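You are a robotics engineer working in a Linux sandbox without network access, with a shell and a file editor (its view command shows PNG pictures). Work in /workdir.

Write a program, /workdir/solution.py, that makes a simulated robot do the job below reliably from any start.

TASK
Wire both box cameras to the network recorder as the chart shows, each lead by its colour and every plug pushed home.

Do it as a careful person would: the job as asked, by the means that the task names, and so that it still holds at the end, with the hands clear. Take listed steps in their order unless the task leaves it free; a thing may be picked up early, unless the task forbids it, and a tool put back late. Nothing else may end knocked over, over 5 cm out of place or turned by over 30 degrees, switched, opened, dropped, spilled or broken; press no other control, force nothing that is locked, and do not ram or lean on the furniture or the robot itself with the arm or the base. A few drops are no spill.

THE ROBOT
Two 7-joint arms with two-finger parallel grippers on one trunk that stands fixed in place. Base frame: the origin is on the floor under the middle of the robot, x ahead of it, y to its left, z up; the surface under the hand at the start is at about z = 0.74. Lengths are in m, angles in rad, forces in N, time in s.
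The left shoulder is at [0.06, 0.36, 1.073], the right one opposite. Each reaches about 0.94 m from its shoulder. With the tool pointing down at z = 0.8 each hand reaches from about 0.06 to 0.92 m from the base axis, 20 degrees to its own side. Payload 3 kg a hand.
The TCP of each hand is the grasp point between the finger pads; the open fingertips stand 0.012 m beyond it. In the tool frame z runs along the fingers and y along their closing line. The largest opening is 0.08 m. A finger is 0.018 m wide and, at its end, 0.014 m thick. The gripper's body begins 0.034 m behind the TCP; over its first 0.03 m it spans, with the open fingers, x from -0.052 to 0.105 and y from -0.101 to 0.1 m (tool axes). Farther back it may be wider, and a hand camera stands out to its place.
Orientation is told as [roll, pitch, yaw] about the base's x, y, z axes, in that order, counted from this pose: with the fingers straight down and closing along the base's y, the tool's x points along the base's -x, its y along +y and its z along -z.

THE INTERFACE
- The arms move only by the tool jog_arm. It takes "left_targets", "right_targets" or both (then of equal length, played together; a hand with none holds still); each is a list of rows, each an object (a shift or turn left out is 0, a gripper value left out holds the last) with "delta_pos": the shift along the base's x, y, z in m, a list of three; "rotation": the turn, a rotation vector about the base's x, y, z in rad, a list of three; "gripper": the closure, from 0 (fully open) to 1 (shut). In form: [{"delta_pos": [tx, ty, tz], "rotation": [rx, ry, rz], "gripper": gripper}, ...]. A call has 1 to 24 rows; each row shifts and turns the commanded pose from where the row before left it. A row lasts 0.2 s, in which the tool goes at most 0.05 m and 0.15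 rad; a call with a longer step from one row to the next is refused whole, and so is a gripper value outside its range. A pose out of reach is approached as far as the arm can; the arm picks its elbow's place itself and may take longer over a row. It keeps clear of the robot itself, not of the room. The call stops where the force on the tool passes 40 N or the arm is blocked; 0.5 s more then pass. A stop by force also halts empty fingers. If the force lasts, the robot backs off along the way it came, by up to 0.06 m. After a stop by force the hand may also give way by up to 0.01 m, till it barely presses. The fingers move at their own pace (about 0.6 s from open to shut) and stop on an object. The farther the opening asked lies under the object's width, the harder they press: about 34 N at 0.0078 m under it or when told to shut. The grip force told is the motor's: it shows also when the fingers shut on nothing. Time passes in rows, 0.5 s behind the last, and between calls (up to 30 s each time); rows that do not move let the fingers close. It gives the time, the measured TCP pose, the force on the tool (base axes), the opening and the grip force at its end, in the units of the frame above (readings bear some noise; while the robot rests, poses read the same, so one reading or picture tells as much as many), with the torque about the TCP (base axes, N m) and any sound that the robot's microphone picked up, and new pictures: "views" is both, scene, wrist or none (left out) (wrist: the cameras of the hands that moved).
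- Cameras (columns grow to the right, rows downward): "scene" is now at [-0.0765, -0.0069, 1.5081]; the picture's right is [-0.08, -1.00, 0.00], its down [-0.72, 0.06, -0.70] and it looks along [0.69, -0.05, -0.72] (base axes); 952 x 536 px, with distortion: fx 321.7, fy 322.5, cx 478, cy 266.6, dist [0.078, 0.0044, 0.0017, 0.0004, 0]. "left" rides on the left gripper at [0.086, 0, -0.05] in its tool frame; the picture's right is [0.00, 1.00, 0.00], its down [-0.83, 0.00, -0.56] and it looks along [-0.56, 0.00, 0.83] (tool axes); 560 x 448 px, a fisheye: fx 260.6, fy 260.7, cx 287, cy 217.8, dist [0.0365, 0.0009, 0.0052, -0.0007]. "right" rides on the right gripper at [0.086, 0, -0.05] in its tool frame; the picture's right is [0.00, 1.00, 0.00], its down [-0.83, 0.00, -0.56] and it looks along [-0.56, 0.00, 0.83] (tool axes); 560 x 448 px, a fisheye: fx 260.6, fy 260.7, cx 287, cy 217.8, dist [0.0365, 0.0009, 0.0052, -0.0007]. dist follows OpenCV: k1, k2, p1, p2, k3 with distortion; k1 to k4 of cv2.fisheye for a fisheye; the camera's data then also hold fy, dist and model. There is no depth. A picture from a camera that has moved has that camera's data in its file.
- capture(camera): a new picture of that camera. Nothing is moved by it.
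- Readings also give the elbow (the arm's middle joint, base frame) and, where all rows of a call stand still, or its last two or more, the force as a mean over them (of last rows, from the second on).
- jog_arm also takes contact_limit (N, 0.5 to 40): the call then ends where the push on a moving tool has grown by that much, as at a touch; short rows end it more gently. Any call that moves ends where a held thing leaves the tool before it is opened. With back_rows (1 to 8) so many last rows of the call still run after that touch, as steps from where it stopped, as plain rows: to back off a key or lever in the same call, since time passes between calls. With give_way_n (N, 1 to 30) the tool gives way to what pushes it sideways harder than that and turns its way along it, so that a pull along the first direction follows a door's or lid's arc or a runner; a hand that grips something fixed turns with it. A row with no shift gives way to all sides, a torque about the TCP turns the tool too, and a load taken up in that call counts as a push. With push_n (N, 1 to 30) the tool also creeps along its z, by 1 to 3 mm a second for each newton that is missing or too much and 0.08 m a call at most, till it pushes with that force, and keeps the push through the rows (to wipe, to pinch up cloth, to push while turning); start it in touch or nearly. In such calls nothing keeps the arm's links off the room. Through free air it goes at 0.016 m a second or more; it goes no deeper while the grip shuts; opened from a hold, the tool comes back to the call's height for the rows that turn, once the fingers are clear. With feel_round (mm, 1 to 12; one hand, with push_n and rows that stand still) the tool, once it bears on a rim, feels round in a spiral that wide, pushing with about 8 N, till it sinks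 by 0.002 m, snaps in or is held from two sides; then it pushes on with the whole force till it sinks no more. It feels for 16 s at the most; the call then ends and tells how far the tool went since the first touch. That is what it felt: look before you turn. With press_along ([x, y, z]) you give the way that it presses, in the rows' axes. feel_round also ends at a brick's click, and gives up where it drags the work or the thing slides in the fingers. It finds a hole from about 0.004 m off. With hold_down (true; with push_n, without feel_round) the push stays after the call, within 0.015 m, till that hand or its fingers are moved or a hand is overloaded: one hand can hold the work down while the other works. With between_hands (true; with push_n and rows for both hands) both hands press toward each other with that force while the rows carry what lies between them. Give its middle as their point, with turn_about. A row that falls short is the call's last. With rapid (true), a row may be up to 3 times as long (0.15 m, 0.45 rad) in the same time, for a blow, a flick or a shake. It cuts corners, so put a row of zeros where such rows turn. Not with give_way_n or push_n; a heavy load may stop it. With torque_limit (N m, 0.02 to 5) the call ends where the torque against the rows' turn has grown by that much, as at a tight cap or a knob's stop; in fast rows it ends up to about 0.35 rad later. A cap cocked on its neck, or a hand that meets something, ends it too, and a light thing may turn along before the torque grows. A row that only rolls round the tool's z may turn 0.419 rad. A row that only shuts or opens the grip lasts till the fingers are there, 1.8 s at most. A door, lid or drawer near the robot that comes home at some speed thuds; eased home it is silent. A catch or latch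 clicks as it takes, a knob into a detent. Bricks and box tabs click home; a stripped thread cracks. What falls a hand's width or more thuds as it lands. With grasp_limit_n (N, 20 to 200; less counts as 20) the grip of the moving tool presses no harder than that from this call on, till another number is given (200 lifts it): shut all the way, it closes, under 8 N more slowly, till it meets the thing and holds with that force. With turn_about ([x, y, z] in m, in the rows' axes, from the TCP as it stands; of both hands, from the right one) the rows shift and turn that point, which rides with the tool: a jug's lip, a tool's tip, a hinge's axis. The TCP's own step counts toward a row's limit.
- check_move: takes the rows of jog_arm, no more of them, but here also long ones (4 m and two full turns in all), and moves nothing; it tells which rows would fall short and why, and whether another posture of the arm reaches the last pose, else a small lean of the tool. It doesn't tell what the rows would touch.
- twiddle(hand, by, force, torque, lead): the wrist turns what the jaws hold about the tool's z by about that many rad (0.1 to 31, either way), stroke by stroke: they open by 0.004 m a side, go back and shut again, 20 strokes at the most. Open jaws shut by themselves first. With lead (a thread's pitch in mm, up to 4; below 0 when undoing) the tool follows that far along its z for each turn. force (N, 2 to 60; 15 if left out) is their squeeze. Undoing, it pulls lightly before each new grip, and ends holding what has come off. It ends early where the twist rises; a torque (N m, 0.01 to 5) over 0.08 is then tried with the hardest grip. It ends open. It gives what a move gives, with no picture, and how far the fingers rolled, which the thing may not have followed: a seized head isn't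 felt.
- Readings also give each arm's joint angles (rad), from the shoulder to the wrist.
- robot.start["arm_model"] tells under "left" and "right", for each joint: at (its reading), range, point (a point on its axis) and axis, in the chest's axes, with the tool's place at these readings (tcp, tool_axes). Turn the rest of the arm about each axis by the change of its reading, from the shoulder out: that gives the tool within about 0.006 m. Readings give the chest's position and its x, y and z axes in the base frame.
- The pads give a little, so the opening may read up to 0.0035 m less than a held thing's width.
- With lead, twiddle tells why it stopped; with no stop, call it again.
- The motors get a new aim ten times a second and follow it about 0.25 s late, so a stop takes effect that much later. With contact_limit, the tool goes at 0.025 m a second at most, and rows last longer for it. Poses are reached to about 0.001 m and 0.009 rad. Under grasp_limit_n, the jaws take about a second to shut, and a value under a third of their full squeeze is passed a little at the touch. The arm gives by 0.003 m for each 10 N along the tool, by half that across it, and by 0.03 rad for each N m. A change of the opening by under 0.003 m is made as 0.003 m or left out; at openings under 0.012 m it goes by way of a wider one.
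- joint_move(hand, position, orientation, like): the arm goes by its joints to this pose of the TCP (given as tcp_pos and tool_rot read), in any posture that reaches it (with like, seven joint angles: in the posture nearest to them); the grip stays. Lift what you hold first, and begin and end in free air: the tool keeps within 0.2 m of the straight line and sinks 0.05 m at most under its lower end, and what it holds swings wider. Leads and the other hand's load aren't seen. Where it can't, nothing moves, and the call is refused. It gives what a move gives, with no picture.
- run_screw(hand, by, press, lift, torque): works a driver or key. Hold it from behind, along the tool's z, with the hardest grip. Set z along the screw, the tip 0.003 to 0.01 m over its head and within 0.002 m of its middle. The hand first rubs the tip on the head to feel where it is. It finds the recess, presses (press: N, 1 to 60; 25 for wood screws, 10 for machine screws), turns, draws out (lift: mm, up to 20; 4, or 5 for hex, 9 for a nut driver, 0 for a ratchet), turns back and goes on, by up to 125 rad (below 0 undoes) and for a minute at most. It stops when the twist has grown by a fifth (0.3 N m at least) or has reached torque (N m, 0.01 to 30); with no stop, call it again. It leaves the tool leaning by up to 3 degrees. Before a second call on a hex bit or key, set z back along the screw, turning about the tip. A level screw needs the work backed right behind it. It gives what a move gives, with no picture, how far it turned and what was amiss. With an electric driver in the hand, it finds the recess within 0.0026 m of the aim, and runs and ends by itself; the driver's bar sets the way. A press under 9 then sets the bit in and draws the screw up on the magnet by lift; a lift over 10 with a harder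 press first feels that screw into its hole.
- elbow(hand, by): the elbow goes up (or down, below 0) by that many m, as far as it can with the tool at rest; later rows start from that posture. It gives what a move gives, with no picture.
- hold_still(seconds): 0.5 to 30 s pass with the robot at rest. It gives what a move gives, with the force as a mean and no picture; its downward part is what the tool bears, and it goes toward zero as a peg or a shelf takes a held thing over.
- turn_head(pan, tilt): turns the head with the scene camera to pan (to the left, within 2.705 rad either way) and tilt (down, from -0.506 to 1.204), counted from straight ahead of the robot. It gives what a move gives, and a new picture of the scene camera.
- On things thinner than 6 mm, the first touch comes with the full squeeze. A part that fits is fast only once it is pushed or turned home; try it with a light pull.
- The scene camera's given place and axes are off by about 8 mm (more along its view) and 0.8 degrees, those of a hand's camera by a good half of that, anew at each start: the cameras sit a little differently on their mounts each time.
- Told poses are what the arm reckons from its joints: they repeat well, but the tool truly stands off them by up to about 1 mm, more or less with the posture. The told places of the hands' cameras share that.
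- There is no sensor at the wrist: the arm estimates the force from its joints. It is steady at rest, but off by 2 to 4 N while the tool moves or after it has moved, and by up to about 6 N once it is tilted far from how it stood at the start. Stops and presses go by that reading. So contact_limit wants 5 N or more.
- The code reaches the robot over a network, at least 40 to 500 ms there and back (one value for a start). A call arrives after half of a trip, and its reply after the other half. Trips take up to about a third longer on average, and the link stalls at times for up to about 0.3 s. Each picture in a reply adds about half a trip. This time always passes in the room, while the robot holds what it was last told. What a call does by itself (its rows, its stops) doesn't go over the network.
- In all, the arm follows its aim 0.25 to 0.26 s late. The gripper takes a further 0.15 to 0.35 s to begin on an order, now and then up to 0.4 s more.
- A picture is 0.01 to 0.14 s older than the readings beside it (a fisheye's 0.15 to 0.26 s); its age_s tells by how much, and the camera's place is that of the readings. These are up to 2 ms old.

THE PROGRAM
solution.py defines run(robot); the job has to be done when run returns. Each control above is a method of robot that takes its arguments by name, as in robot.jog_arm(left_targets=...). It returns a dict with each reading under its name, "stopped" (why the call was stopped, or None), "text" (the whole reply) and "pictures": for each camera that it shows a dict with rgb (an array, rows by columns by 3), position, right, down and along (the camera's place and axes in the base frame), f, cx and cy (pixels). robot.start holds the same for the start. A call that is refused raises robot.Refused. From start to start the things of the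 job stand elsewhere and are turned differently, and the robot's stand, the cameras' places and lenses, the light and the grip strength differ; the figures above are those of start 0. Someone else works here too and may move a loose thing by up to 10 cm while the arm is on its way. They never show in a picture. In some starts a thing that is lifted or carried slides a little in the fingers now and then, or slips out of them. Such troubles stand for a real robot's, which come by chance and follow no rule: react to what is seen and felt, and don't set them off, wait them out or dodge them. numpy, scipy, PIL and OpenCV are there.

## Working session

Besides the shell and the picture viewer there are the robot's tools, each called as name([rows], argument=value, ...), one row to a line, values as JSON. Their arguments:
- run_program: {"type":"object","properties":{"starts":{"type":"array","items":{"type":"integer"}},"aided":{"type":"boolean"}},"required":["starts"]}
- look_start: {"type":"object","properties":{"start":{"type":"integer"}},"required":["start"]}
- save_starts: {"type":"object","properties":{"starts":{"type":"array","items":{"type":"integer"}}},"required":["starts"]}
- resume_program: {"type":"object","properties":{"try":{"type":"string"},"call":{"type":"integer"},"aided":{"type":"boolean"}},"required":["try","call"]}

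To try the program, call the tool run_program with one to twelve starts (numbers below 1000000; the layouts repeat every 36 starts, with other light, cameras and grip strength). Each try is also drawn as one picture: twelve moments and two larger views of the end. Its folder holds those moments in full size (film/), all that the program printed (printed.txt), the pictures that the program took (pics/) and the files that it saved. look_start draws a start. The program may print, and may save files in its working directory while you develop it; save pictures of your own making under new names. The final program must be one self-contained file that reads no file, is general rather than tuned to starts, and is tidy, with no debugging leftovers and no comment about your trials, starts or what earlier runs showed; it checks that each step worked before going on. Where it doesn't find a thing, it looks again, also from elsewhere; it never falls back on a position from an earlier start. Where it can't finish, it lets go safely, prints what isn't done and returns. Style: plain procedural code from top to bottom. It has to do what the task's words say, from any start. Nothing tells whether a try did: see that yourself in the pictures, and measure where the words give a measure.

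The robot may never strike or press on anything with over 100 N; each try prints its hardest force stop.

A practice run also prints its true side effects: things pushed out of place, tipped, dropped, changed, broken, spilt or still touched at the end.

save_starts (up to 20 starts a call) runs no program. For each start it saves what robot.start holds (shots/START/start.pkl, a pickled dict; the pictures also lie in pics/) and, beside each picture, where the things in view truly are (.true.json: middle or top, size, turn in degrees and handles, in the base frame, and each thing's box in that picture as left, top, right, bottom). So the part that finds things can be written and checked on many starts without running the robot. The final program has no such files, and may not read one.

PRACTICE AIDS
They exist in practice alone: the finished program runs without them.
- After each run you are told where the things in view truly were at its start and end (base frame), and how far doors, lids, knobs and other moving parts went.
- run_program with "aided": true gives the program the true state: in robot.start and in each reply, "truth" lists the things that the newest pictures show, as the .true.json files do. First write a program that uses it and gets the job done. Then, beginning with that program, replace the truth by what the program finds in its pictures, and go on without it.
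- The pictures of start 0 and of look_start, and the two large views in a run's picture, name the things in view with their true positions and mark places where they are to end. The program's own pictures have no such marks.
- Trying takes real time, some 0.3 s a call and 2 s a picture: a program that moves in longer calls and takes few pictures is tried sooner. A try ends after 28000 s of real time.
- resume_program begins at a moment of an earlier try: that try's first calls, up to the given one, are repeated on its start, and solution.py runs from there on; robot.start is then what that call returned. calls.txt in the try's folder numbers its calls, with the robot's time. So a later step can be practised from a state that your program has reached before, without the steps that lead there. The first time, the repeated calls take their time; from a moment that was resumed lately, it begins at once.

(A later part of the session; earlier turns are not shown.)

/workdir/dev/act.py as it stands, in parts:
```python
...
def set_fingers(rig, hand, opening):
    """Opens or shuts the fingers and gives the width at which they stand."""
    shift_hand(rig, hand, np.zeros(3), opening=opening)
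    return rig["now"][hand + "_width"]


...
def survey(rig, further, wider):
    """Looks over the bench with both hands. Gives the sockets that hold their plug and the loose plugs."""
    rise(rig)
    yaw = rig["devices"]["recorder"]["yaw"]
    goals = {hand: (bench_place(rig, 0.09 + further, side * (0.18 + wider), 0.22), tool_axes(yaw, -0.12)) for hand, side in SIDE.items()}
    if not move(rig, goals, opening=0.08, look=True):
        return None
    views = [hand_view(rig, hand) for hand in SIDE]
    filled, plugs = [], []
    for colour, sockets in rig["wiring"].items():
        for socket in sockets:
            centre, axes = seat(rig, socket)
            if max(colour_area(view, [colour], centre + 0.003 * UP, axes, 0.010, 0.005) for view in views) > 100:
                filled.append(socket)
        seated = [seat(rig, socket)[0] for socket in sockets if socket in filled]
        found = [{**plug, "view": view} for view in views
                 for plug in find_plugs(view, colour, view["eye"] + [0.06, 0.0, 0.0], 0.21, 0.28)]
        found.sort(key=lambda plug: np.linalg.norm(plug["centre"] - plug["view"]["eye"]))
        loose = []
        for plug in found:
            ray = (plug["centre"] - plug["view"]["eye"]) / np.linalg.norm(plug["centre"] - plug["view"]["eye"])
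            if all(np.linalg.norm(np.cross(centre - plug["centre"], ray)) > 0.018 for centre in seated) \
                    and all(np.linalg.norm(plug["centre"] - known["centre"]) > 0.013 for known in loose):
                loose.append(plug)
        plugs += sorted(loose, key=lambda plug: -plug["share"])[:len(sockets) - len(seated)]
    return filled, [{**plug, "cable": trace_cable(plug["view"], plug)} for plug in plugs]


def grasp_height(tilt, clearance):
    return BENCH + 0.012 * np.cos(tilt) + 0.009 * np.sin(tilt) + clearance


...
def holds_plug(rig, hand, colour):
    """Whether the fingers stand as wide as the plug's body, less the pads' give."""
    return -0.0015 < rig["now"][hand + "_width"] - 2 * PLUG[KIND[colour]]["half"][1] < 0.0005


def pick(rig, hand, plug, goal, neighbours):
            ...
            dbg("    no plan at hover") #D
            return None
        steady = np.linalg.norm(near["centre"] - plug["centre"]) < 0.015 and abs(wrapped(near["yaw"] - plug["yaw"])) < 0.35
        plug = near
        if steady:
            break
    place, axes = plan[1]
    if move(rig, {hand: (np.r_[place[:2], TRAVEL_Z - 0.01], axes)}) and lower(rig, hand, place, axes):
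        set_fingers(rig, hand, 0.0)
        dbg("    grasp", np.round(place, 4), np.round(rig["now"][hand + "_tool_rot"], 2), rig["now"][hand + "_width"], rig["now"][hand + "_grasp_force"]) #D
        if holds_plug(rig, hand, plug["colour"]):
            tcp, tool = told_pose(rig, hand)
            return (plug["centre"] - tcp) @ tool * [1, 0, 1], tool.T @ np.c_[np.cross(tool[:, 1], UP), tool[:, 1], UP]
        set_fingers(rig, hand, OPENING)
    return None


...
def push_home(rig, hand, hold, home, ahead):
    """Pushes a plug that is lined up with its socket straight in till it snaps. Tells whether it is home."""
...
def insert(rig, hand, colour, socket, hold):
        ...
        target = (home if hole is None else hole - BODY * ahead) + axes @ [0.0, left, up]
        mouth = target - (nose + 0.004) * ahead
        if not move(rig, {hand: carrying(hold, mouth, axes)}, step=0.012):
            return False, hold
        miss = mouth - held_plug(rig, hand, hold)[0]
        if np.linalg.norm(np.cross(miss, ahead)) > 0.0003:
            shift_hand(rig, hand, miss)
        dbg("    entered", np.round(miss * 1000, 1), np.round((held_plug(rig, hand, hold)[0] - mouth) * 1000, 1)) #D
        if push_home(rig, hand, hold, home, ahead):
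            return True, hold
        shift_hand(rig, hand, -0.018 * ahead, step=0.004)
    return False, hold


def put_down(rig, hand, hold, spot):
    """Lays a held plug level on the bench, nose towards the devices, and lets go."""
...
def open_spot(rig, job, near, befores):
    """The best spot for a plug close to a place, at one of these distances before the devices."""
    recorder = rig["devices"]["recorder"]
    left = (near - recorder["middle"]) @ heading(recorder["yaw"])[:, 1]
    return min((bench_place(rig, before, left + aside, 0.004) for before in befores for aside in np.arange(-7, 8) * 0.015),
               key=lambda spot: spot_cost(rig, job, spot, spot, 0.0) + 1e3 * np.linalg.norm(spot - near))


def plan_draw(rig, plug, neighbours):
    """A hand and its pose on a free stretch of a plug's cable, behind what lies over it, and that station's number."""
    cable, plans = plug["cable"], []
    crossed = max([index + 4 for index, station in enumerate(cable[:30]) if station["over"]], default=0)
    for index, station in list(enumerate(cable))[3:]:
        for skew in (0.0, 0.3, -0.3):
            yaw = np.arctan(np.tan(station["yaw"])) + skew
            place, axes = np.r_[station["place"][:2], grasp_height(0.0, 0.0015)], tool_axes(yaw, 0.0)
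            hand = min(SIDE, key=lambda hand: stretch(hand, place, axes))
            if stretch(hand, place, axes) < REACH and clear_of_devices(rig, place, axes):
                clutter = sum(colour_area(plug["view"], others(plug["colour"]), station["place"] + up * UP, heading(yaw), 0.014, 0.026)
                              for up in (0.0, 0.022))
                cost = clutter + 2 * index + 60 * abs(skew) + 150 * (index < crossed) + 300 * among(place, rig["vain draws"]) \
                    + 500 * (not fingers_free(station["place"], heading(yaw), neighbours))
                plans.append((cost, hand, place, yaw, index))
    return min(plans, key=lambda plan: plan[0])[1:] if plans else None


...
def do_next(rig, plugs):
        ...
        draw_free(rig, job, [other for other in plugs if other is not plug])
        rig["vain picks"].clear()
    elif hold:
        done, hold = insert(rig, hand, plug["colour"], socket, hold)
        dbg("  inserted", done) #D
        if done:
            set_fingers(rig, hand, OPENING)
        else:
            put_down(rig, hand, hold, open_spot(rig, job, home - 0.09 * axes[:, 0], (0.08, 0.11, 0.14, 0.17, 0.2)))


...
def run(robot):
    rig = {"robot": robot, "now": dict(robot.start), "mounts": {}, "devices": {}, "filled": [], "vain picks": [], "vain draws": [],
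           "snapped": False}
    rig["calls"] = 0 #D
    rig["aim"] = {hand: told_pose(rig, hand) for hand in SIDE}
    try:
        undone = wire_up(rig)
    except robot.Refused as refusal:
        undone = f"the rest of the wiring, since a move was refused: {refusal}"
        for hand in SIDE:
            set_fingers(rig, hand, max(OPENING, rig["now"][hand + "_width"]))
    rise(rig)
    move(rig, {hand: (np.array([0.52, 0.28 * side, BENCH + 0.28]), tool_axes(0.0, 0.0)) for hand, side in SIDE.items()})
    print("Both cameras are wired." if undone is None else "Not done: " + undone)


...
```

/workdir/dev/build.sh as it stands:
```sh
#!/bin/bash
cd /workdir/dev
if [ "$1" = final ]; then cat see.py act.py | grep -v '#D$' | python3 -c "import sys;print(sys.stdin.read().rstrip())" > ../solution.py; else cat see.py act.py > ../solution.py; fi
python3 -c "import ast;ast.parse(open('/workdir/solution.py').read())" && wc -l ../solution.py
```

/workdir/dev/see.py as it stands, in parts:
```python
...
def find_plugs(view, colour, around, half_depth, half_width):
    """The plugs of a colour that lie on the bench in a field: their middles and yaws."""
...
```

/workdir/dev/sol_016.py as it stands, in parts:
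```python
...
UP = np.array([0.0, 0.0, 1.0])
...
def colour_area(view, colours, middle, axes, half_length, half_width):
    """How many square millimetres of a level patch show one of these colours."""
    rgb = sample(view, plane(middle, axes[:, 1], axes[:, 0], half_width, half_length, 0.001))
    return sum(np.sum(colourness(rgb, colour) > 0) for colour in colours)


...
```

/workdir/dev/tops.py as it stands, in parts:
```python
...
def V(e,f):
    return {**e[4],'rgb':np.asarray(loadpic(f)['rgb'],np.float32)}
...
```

View /workdir/dev/t.png

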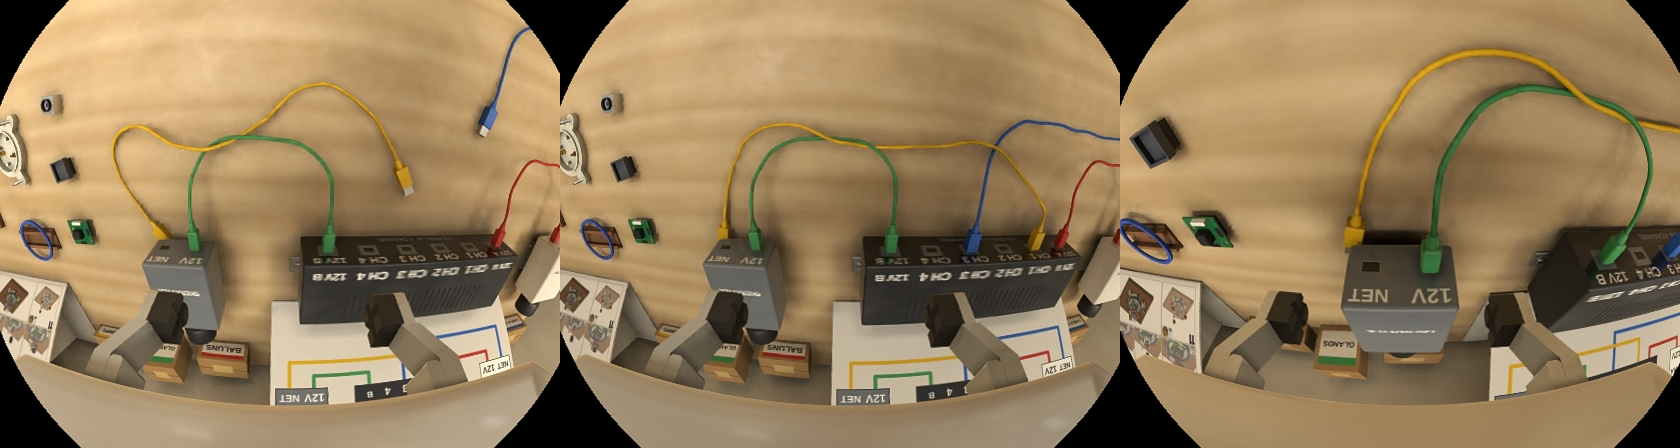

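```bash
cd /workdir; cat > solution.py <<'E'
def run(robot):
    s=robot.start
    print(s['right_tcp_pos'], s['right_tool_rot'], s['right_contact_force'], s['right_width'])
    r=robot.jog_arm(right_targets=[{"delta_pos":[0,0,0],"gripper":1.0}],views="both")
    print(r['text'][:900])
E
```

```text
(no output)
```

resume_program(try="016_start58", call=295, aided=true)

```text
start 58: the program ran to its end; ended at 532 s after 1 calls; force stops 1, the hardest at 40 N; side effects: none; picture: runs/017_start58/film.png
truly, at the start (base frame, m): blue network lead middle [0.537, 0.263, 0.742]; blue network plug middle [0.703, 0.357, 0.746], turned -109.0 degrees; blue network plug middle [0.612, 0.087, 0.746], turned -109.0 degrees; red power lead middle [0.617, 0.214, 0.743]; red power plug middle [0.674, 0.31, 0.746], turned -74.0 degrees; red power plug middle [0.716, 0.161, 0.746], turned -74.0 degrees; yellow network lead middle [0.569, -0.17, 0.743]; yellow network plug middle [0.699, -0.309, 0.746], turned -89.0 degrees; yellow network plug middle [0.694, -0.024, 0.746], turned -88.0 degrees; green power lead middle [0.554, -0.114, 0.743]; green power plug middle [0.657, -0.153, 0.746], turned -66.0 degrees; green power plug middle [0.598, -0.01, 0.746], turned -67.0 degrees
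truly, at the end (base frame, m): blue network lead middle [0.652, 0.161, 0.753]; blue network plug middle [0.766, 0.332, 0.78], turned -90.0 degrees; blue network plug middle [0.766, -0.014, 0.78], turned -90.0 degrees; red power lead middle [0.684, 0.213, 0.77]; red power plug middle [0.765, 0.29, 0.78], turned -90.0 degrees; red power plug middle [0.765, 0.136, 0.78], turned -90.0 degrees; yellow network lead middle [0.678, -0.128, 0.752]; yellow network plug middle [0.782, -0.328, 0.746], turned -105.0 degrees; yellow network plug middle [0.766, 0.086, 0.78], turned -90.0 degrees; green power lead middle [0.687, -0.189, 0.761]; green power plug middle [0.765, -0.268, 0.78], turned -90.0 degrees; green power plug middle [0.765, -0.114, 0.78], turned -90.0 degrees; sensor cradle middle [0.678, -0.469, 0.749], turned -80.0 degrees; camera board middle [0.778, -0.474, 0.756], turned -90.0 degrees; sensor block middle [0.588, -0.469, 0.75], turned -98.0 degrees; blue sealing ring middle [0.798, -0.599, 0.754], turned -90.0 degrees
[0.7166, -0.3099, 0.7527] [0.0, -0.002, -0.291] [-1.1, -0.1, 4.0] 0.0232
time: 532.4
left_tcp_pos: [0.6875, 0.1905, 0.9602]
left_tool_rot: [-0.003, 0.121, -0.002]
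left_contact_force: [1.1, 0.1, -1.0]
left_mean force: [0.82, 0.13, -0.84]
left_moment: [-0.13, 0.18, -0.09]
left_width: 0.08
left_grasp_force: 0.0
left_joint angles: [1.007, 0.716, -0.951, 1.632, 0.621, 1.25, -0.106]
left_elbow: [0.2469, 0.1899, 1.2799]
right_tcp_pos: [0.7171, -0.3099, 0.7535]
right_tool_rot: [-0.002, -0.002, -0.291]
right_contact_force: [1.9, -1.7, 1.3]
right_mean force: [-2.11, -0.13, 6.11]
right_moment: [0.22, 0.12, 0.14]
right_width: 0.0028
right_grasp_force: 39.9
right_joint angles: [0.3, 0.833, -0.236, 1.724, 0.298, 0.62, 0.187]
right_elbow: [0.3399, -0.2939, 1.227]
right joints allow a turn about the tool's z of: [2.269, -4.538]
chest position: [-0.0001, 0.0, 1.0729]
chest axes: [[1.0, 0.0, 0.0001], [0.0, 1.0, 0.0], [-0.0001, 0.0, 1.0]]
head pan, tilt: [0.141, 0.817]
stops so
```

```bash
cd /workdir; cat > solution.py <<'E'
import numpy as np
def run(robot):
    def jog(d=(0,0,0),g=None,n=1,**k):
        row={"delta_pos":list(d)}
        if g is not None: row["gripper"]=g
        return robot.jog_arm(right_targets=[row]*n,**k)
    op=1-0.023/0.08
    z=robot.start['right_tcp_pos'][2]
    for want,mode in ((0.7545,'plain'),(0.7540,'plain'),(0.7535,'plain'),(0.7530,'plain'),(0.7525,'plain'),(0.7540,'two'),(0.7530,'two'),(0.7525,'two'),(0.7540,'lim'),(0.7530,'lim'),(0.7525,'lim')):
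        r=jog((0,0,0.003))
        r=jog((0,0,want-r['right_tcp_pos'][2]))
        z0=r['right_tcp_pos'][2]; f0=r['right_contact_force']
        if mode=='two':
            r=jog(g=1-0.012/0.08); print('    half',r['right_tcp_pos'][2],r['right_contact_force'],bool(r['stopped']))
        r=jog(g=1.0,**({'grasp_limit_n':20} if mode=='lim' else {}))
        print(want,mode,z0,f0,'->',r['right_tcp_pos'][2],r['right_contact_force'],r['right_width'],r['right_grasp_force'],(r['stopped'] or '')[60:200])
        r=jog((0,0,0.002),n=2); print('    lifted',r['right_width'])
        r=jog((0,0,-0.0015),n=2)
        jog(g=op)
E
```

```text
(no output)
```

resume_program(try="016_start58", call=295, aided=true)

```text
start 58: the program ran to its end; ended at 601 s after 69 calls; force stops 0; side effects: none; picture: runs/018_start58/film.png
truly, at the start (base frame, m): blue network lead middle [0.537, 0.263, 0.742]; blue network plug middle [0.703, 0.357, 0.746], turned -109.0 degrees; blue network plug middle [0.612, 0.087, 0.746], turned -109.0 degrees; red power lead middle [0.617, 0.214, 0.743]; red power plug middle [0.674, 0.31, 0.746], turned -74.0 degrees; red power plug middle [0.716, 0.161, 0.746], turned -74.0 degrees; yellow network lead middle [0.569, -0.17, 0.743]; yellow network plug middle [0.699, -0.309, 0.746], turned -89.0 degrees; yellow network plug middle [0.694, -0.024, 0.746], turned -88.0 degrees; green power lead middle [0.554, -0.114, 0.743]; green power plug middle [0.657, -0.153, 0.746], turned -66.0 degrees; green power plug middle [0.598, -0.01, 0.746], turned -67.0 degrees
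truly, at the end (base frame, m): blue network lead middle [0.652, 0.161, 0.753]; blue network plug middle [0.766, 0.332, 0.78], turned -90.0 degrees; blue network plug middle [0.766, -0.014, 0.78], turned -90.0 degrees; red power lead middle [0.684, 0.213, 0.77]; red power plug middle [0.765, 0.29, 0.78], turned -90.0 degrees; red power plug middle [0.765, 0.136, 0.78], turned -90.0 degrees; yellow network lead middle [0.678, -0.128, 0.752]; yellow network plug middle [0.782, -0.33, 0.746], turned -107.0 degrees; yellow network plug middle [0.766, 0.086, 0.78], turned -90.0 degrees; green power lead middle [0.687, -0.19, 0.761]; green power plug middle [0.765, -0.268, 0.78], turned -90.0 degrees; green power plug middle [0.765, -0.114, 0.78], turned -90.0 degrees; sensor cradle middle [0.678, -0.469, 0.749], turned -80.0 degrees; camera board middle [0.778, -0.474, 0.756], turned -90.0 degrees; sensor block middle [0.588, -0.469, 0.75], turned -98.0 degrees; blue sealing ring middle [0.798, -0.599, 0.754], turned -90.0 degrees
0.7545 plain 0.7547 [2.3, -0.7, -1.7] -> 0.7548 [2.0, -0.4, -1.3] 0.0028 40.4 
    lifted 0.0028
0.754 plain 0.7541 [1.4, -0.3, -0.3] -> 0.7543 [1.6, -0.2, 0.0] 0.0028 40.3 
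    lifted 0.0028
0.7535 plain 0.7534 [1.5, -1.1, -0.8] -> 0.7534 [1.5, -1.0, -0.8] 0.0024 40.4 
    lifted 0.0024
0.753 plain 0.7532 [1.1, 1.5, -0.7] -> 0.7529 [1.2, 1.3, -1.0] 0.002 40.4 
    lifted 0.002
0.7525 plain 0.7526 [-0.1, -0.5, 1.3] -> 0.7526 [1.6, -1.4, 1.2] 0.002 40.0 
    lifted 0.002
    half 0.7542 [0.7, 0.6, -0.5] False
0.754 two 0.7541 [0.7, 0.8, -0.4] -> 0.7541 [0.7, 0.7, -0.4] 0.0028 40.2 
    lifted 0.0028
    half 0.7536 [1.1, -2.4, 0.5] False
0.753 two 0.7537 [1.2, -2.4, 0.6] -> 0.7536 [1.2, -2.4, 0.5] 0.0024 40.0 
    lifted 0.0024
    half 0.7529 [-0.9, -0.1, 1.0] False
0.7525 two 0.7529 [-0.8, -0.2, 1.0] -> 0.7529 [-0.9, -0.1, 1.0] 0.002 39.9 
    lifted 0.002
0.754 lim 0.7543 [2.0, 0.6, 0.9] -> 0.7533 [1.3, 0.1, 1.6] 0.0022 40.3 
    lifted 0.0028
0.753 lim 0.7537 [-1.3, 0.5, -0.6] -> 0.7537 [-1.3, 0.6, -0.7] 0.0026 39.8 
    lifted 0.0032
0.7525 lim 0.7528 [-2.5, -1.6, -1.0] -> 0.7526 [-2.2, -1.3, -0.7] 0.0022 40.0 
    lifted 0.0028
```

```bash
cd /workdir; cat > solution.py <<'E'
import numpy as np
def run(robot):
    def jog(d=(0,0,0),g=None,n=1,**k):
        row={"delta_pos":list(d)}
        if g is not None: row["gripper"]=g
        return robot.jog_arm(right_targets=[row]*n,**k)
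    op=1-0.023/0.08
    for want in (0.7570,0.7565,0.7560,0.7555,0.7550):
        r=jog((0,0,0.004))
        r=jog((0,0,want-r['right_tcp_pos'][2]))
        z0=r['right_tcp_pos'][2]; f0=r['right_contact_force']
        r=jog(g=1.0)
        print(want,z0,f0,'->',r['right_tcp_pos'][2],r['right_contact_force'],r['right_width'],r['right_grasp_force'],(r['stopped'] or '')[60:200])
        r=jog((0,0,0.002),n=2); print('    lifted',r['right_width'])
        r=jog((0,0,-0.0015),n=2)
        jog(g=op)
E
```

```text
(no output)
```

resume_program(try="016_start58", call=295, aided=true)

```text
start 58: the program ran to its end; ended at 561 s after 30 calls; force stops 0; side effects: none; picture: runs/019_start58/film.png
truly, at the start (base frame, m): blue network lead middle [0.537, 0.263, 0.742]; blue network plug middle [0.703, 0.357, 0.746], turned -109.0 degrees; blue network plug middle [0.612, 0.087, 0.746], turned -109.0 degrees; red power lead middle [0.617, 0.214, 0.743]; red power plug middle [0.674, 0.31, 0.746], turned -74.0 degrees; red power plug middle [0.716, 0.161, 0.746], turned -74.0 degrees; yellow network lead middle [0.569, -0.17, 0.743]; yellow network plug middle [0.699, -0.309, 0.746], turned -89.0 degrees; yellow network plug middle [0.694, -0.024, 0.746], turned -88.0 degrees; green power lead middle [0.554, -0.114, 0.743]; green power plug middle [0.657, -0.153, 0.746], turned -66.0 degrees; green power plug middle [0.598, -0.01, 0.746], turned -67.0 degrees
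truly, at the end (base frame, m): blue network lead middle [0.652, 0.161, 0.753]; blue network plug middle [0.766, 0.332, 0.78], turned -90.0 degrees; blue network plug middle [0.766, -0.014, 0.78], turned -90.0 degrees; red power lead middle [0.684, 0.213, 0.77]; red power plug middle [0.765, 0.29, 0.78], turned -90.0 degrees; red power plug middle [0.765, 0.136, 0.78], turned -90.0 degrees; yellow network lead middle [0.678, -0.127, 0.753]; yellow network plug middle [0.782, -0.329, 0.746], turned -106.0 degrees; yellow network plug middle [0.766, 0.086, 0.78], turned -90.0 degrees; green power lead middle [0.687, -0.189, 0.761]; green power plug middle [0.765, -0.268, 0.78], turned -90.0 degrees; green power plug middle [0.765, -0.114, 0.78], turned -90.0 degrees; sensor cradle middle [0.678, -0.469, 0.749], turned -80.0 degrees; camera board middle [0.778, -0.474, 0.756], turned -90.0 degrees; sensor block middle [0.588, -0.469, 0.75], turned -98.0 degrees; dome base middle [0.64, -0.598, 0.756], turned -65.0 degrees
0.757 0.7566 [1.6, -0.5, -1.3] -> 0.7568 [1.7, -0.4, -1.0] 0.0 30.1 
    lifted 0.0
0.7565 0.757 [1.8, -0.2, 0.2] -> 0.757 [1.8, -0.2, 0.3] 0.0 31.0 
    lifted 0.0
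0.756 0.7561 [0.7, -1.1, -0.9] -> 0.7562 [0.8, -0.8, -0.5] 0.0018 39.7 
    lifted 0.0016
0.7555 0.7557 [-0.1, 1.5, -0.7] -> 0.7556 [0.0, 1.5, -0.8] 0.0028 39.9 
    lifted 0.0028
0.755 0.7545 [1.2, -0.3, 0.2] -> 0.7545 [1.2, -0.2, 0.2] 0.0028 40.0 
    lifted 0.0028
```

```bash
cd /workdir/dev; cat > t1.py <<'E'
import sys
sys.argv=['x','016_start58']
from tops import *
for e,f in seq:
    if e[2] in('<listcomp>','survey') and e[0]=='right' and e[1]>=86:
        v=V(e,f)
        print(e[1],f[-13:],[(np.round(p['centre'][:2],3).tolist(),round(p['yaw'],2),round(p['share'],2)) for p in find_plugs(v,'yellow',v['eye']+[0.06,0,0],0.21,0.28)])
E
python3 t1.py; cat off.py | head -20
```

```text
86 108_right.png [([0.695, -0.024], np.float64(0.6), np.float64(0.82))]
104 129_right.png [([0.695, -0.024], np.float64(0.6), np.float64(0.82))]
121 148_right.png [([0.603, -0.02], np.float64(0.49), np.float64(0.81)), ([0.777, -0.33], np.float64(0.68), np.float64(0.49))]
140 170_right.png [([0.603, -0.019], np.float64(0.49), np.float64(0.81)), ([0.778, -0.329], np.float64(0.65), np.float64(0.53))]
159 191_right.png [([0.773, -0.326], np.float64(-0.51), np.float64(0.5))]
170 204_right.png [([0.773, -0.327], np.float64(-0.51), np.float64(0.53))]
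181 216_right.png [([0.773, -0.326], np.float64(-0.48), np.float64(0.56))]
192 229_right.png [([0.773, -0.327], np.float64(-0.53), np.float64(0.58))]
203 241_right.png [([0.772, -0.326], np.float64(-0.52), np.float64(0.54))]
214 253_right.png [([0.772, -0.327], np.float64(-0.52), np.float64(0.51))]
225 265_right.png [([0.773, -0.326], np.float64(-0.54), np.float64(0.51))]
236 277_right.png [([0.773, -0.326], np.float64(-0.54), np.float64(0.53))]
247 289_right.png [([0.773, -0.327], np.float64(-0.51), np.float64(0.54))]
258 301_right.png [([0.772, -0.326], np.float64(-0.52), np.float64(0.49))]
269 313_right.png [([0.773, -0.326], np.float64(-0.52), np.float64(0.56))]
280 325_right.png [([0.773, -0.326], np.float64(-0.53), np.float64(0.51))]
291 337_right.png [([0.772, -0.326], np.float64(-0.49), np.float64(0.53))]
301 347_right.png [([0.77, -0.327], np.float64(-0.45), np.float64(0.83))]
312 359_right.png [([0.77, -0.327], np.float64(-0.43), np.float64(0.81))]
323 371_right.png [([0.77, -0.327], np.float64(-0.45), np.float64(0.78))]
334 382_right.png [([0.633, -0.217], np.float64(-0.46), np.float64(0.69))]
352 401_right.png [([0.787, -0.331], np.float64(0.13), np.float64(0.58))]
from cam import loadpic,load,glob,pickle,save,json,zoom
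from see import *
import time,re
np.set_printoptions(precision=1,suppress=True,linewidth=200)
AT=np.array([0.086,0,-0.05]);AX=np.array([[0,1,0],[-0.8267,0,-0.5627],[-0.5627,0,0.8267]])
def pose(p):
    ax=np.array([p['right'],p['down'],p['along']]);tool=Rotation.from_matrix(ax.T@AX).as_matrix()
    return p['position']-tool@AT,tool
def views(R):
    M={}
    for h in ('left','right'):
        p=loadpic(R+f'/pics/001_{h}.png');M[h]=measure_mount(p,*pose(p),0.08)[0]
    out=[]
    for f in sorted(glob.glob(R+'/pics/*.png')):
        if '000_' in f: continue
        p=loadpic(f);h='left' if 'left' in f else 'right'
        out.append((h,mounted_view(p,*pose(p),M[h])))
    return out
def top(v,mid,hw,hd,step=0.001,z=0.746):
    return np.clip(sample(v,plane(np.array([mid[0],mid[1],z]),np.array([0,-1.,0]),np.array([-1.,0,0]),hw,hd,step)),0,255).astype(np.uint8)
```

```bash
cd /workdir/dev; python3 - <<'E'
s=open('act.py').read()
s=s.replace('''            if max(colour_area(view, [colour], centre + 0.003 * UP, axes, 0.010, 0.005) for view in views) > 100:
                filled.append(socket)
''','''            shown = max(colour_area(view, [colour], centre + 0.003 * UP, axes, 0.010, 0.005) for view in views) > 100
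            if shown and socket in rig["entered"]:
                filled.append(socket)
''')
s=s.replace('''        if push_home(rig, hand, hold, home, ahead):
            return True, hold
''','''        rig["entered"].add(socket)
        if push_home(rig, hand, hold, home, ahead):
            return True, hold
''')
s=s.replace('''        else:
            put_down(rig, hand, hold, open_spot(''','''        else:
            if holds_plug(rig, hand, plug["colour"]):
                rig["entered"].discard(socket)
            put_down(rig, hand, hold, open_spot(''')
s=s.replace('''    set_fingers(rig, hand, 0.0)
    done = holds_plug(rig, hand, colour) and push_home''','''    if set_fingers(rig, hand, 0.0) < 0.008:
        rig["entered"].discard(socket)
    done = holds_plug(rig, hand, colour) and push_home''')
s=s.replace('''"filled": [], "vain picks": [], "vain draws": [],
           "snapped": False}''','''"entered": set(), "filled": [],
           "vain picks": [], "vain draws": [], "snapped": False}''')
s=s.replace("grasp_height(0.0, 0.0015)","grasp_height(0.0, 0.0024)")
open('act.py','w').write(s)
E
./build.sh; cp ../solution.py sol_020.py; diff sol_016.py sol_020.py | grep -c '^>'; grep -n "YcX\|inserted False" -B14 ../runs/016_start63/log.txt | cut -c1-200
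```

```text
1101 ../solution.py
10
45-    grasp [0.6884 0.1443 0.7549] [ 0.   -0.2  -0.18] 0.0121 43.7
46-    hold [ 1.1 -0.1 -0.4] [ 0.002 -0.007 -0.011] [0.75 0.74 0.75 0.76]
47-    hole [-0. -0.  0.]
48-    entered [-0.4 -0.6  0.3] [ 0.1 -0.3  0.4]
49-    pushed 26 -0.6 True [-3.8, 2.1, 0.8]
50-    press -0.6 [-7.0, 1.1, -0.3]
51-    press -0.6 [-10.7, 1.7, 0.8]
52-    press -0.7 [-17.2, 3.0, 2.2]
53-  inserted True
54-survey 4 [('blue', [0.704, -0.064], -0.24, 0.89), ('blue', [0.755, 0.217], -0.08, 0.75), ('yellow', [0.736, -0.419], 0.37, 0.86), ('yellow', [0.627, -0.156], 0.41, 0.74)]
55-job 85 147.5 yellow [ 0.736 -0.419  0.746] 0.37 ('grey camera', 'NET') (0, True, 0, np.float64(0.14202792143224616)) set()
56-    near [ 0.7356 -0.4171  0.7464] 0.39 0.89
57-    grasp [ 0.7319 -0.4187  0.7555] [ 0.01 -0.3   0.39] 0.014 43.0
58-    hold [-0.7  0.  -2. ] [-0.     0.17  -0.002] [0.67 0.67 0.79 0.65]
59:  inserted False
```

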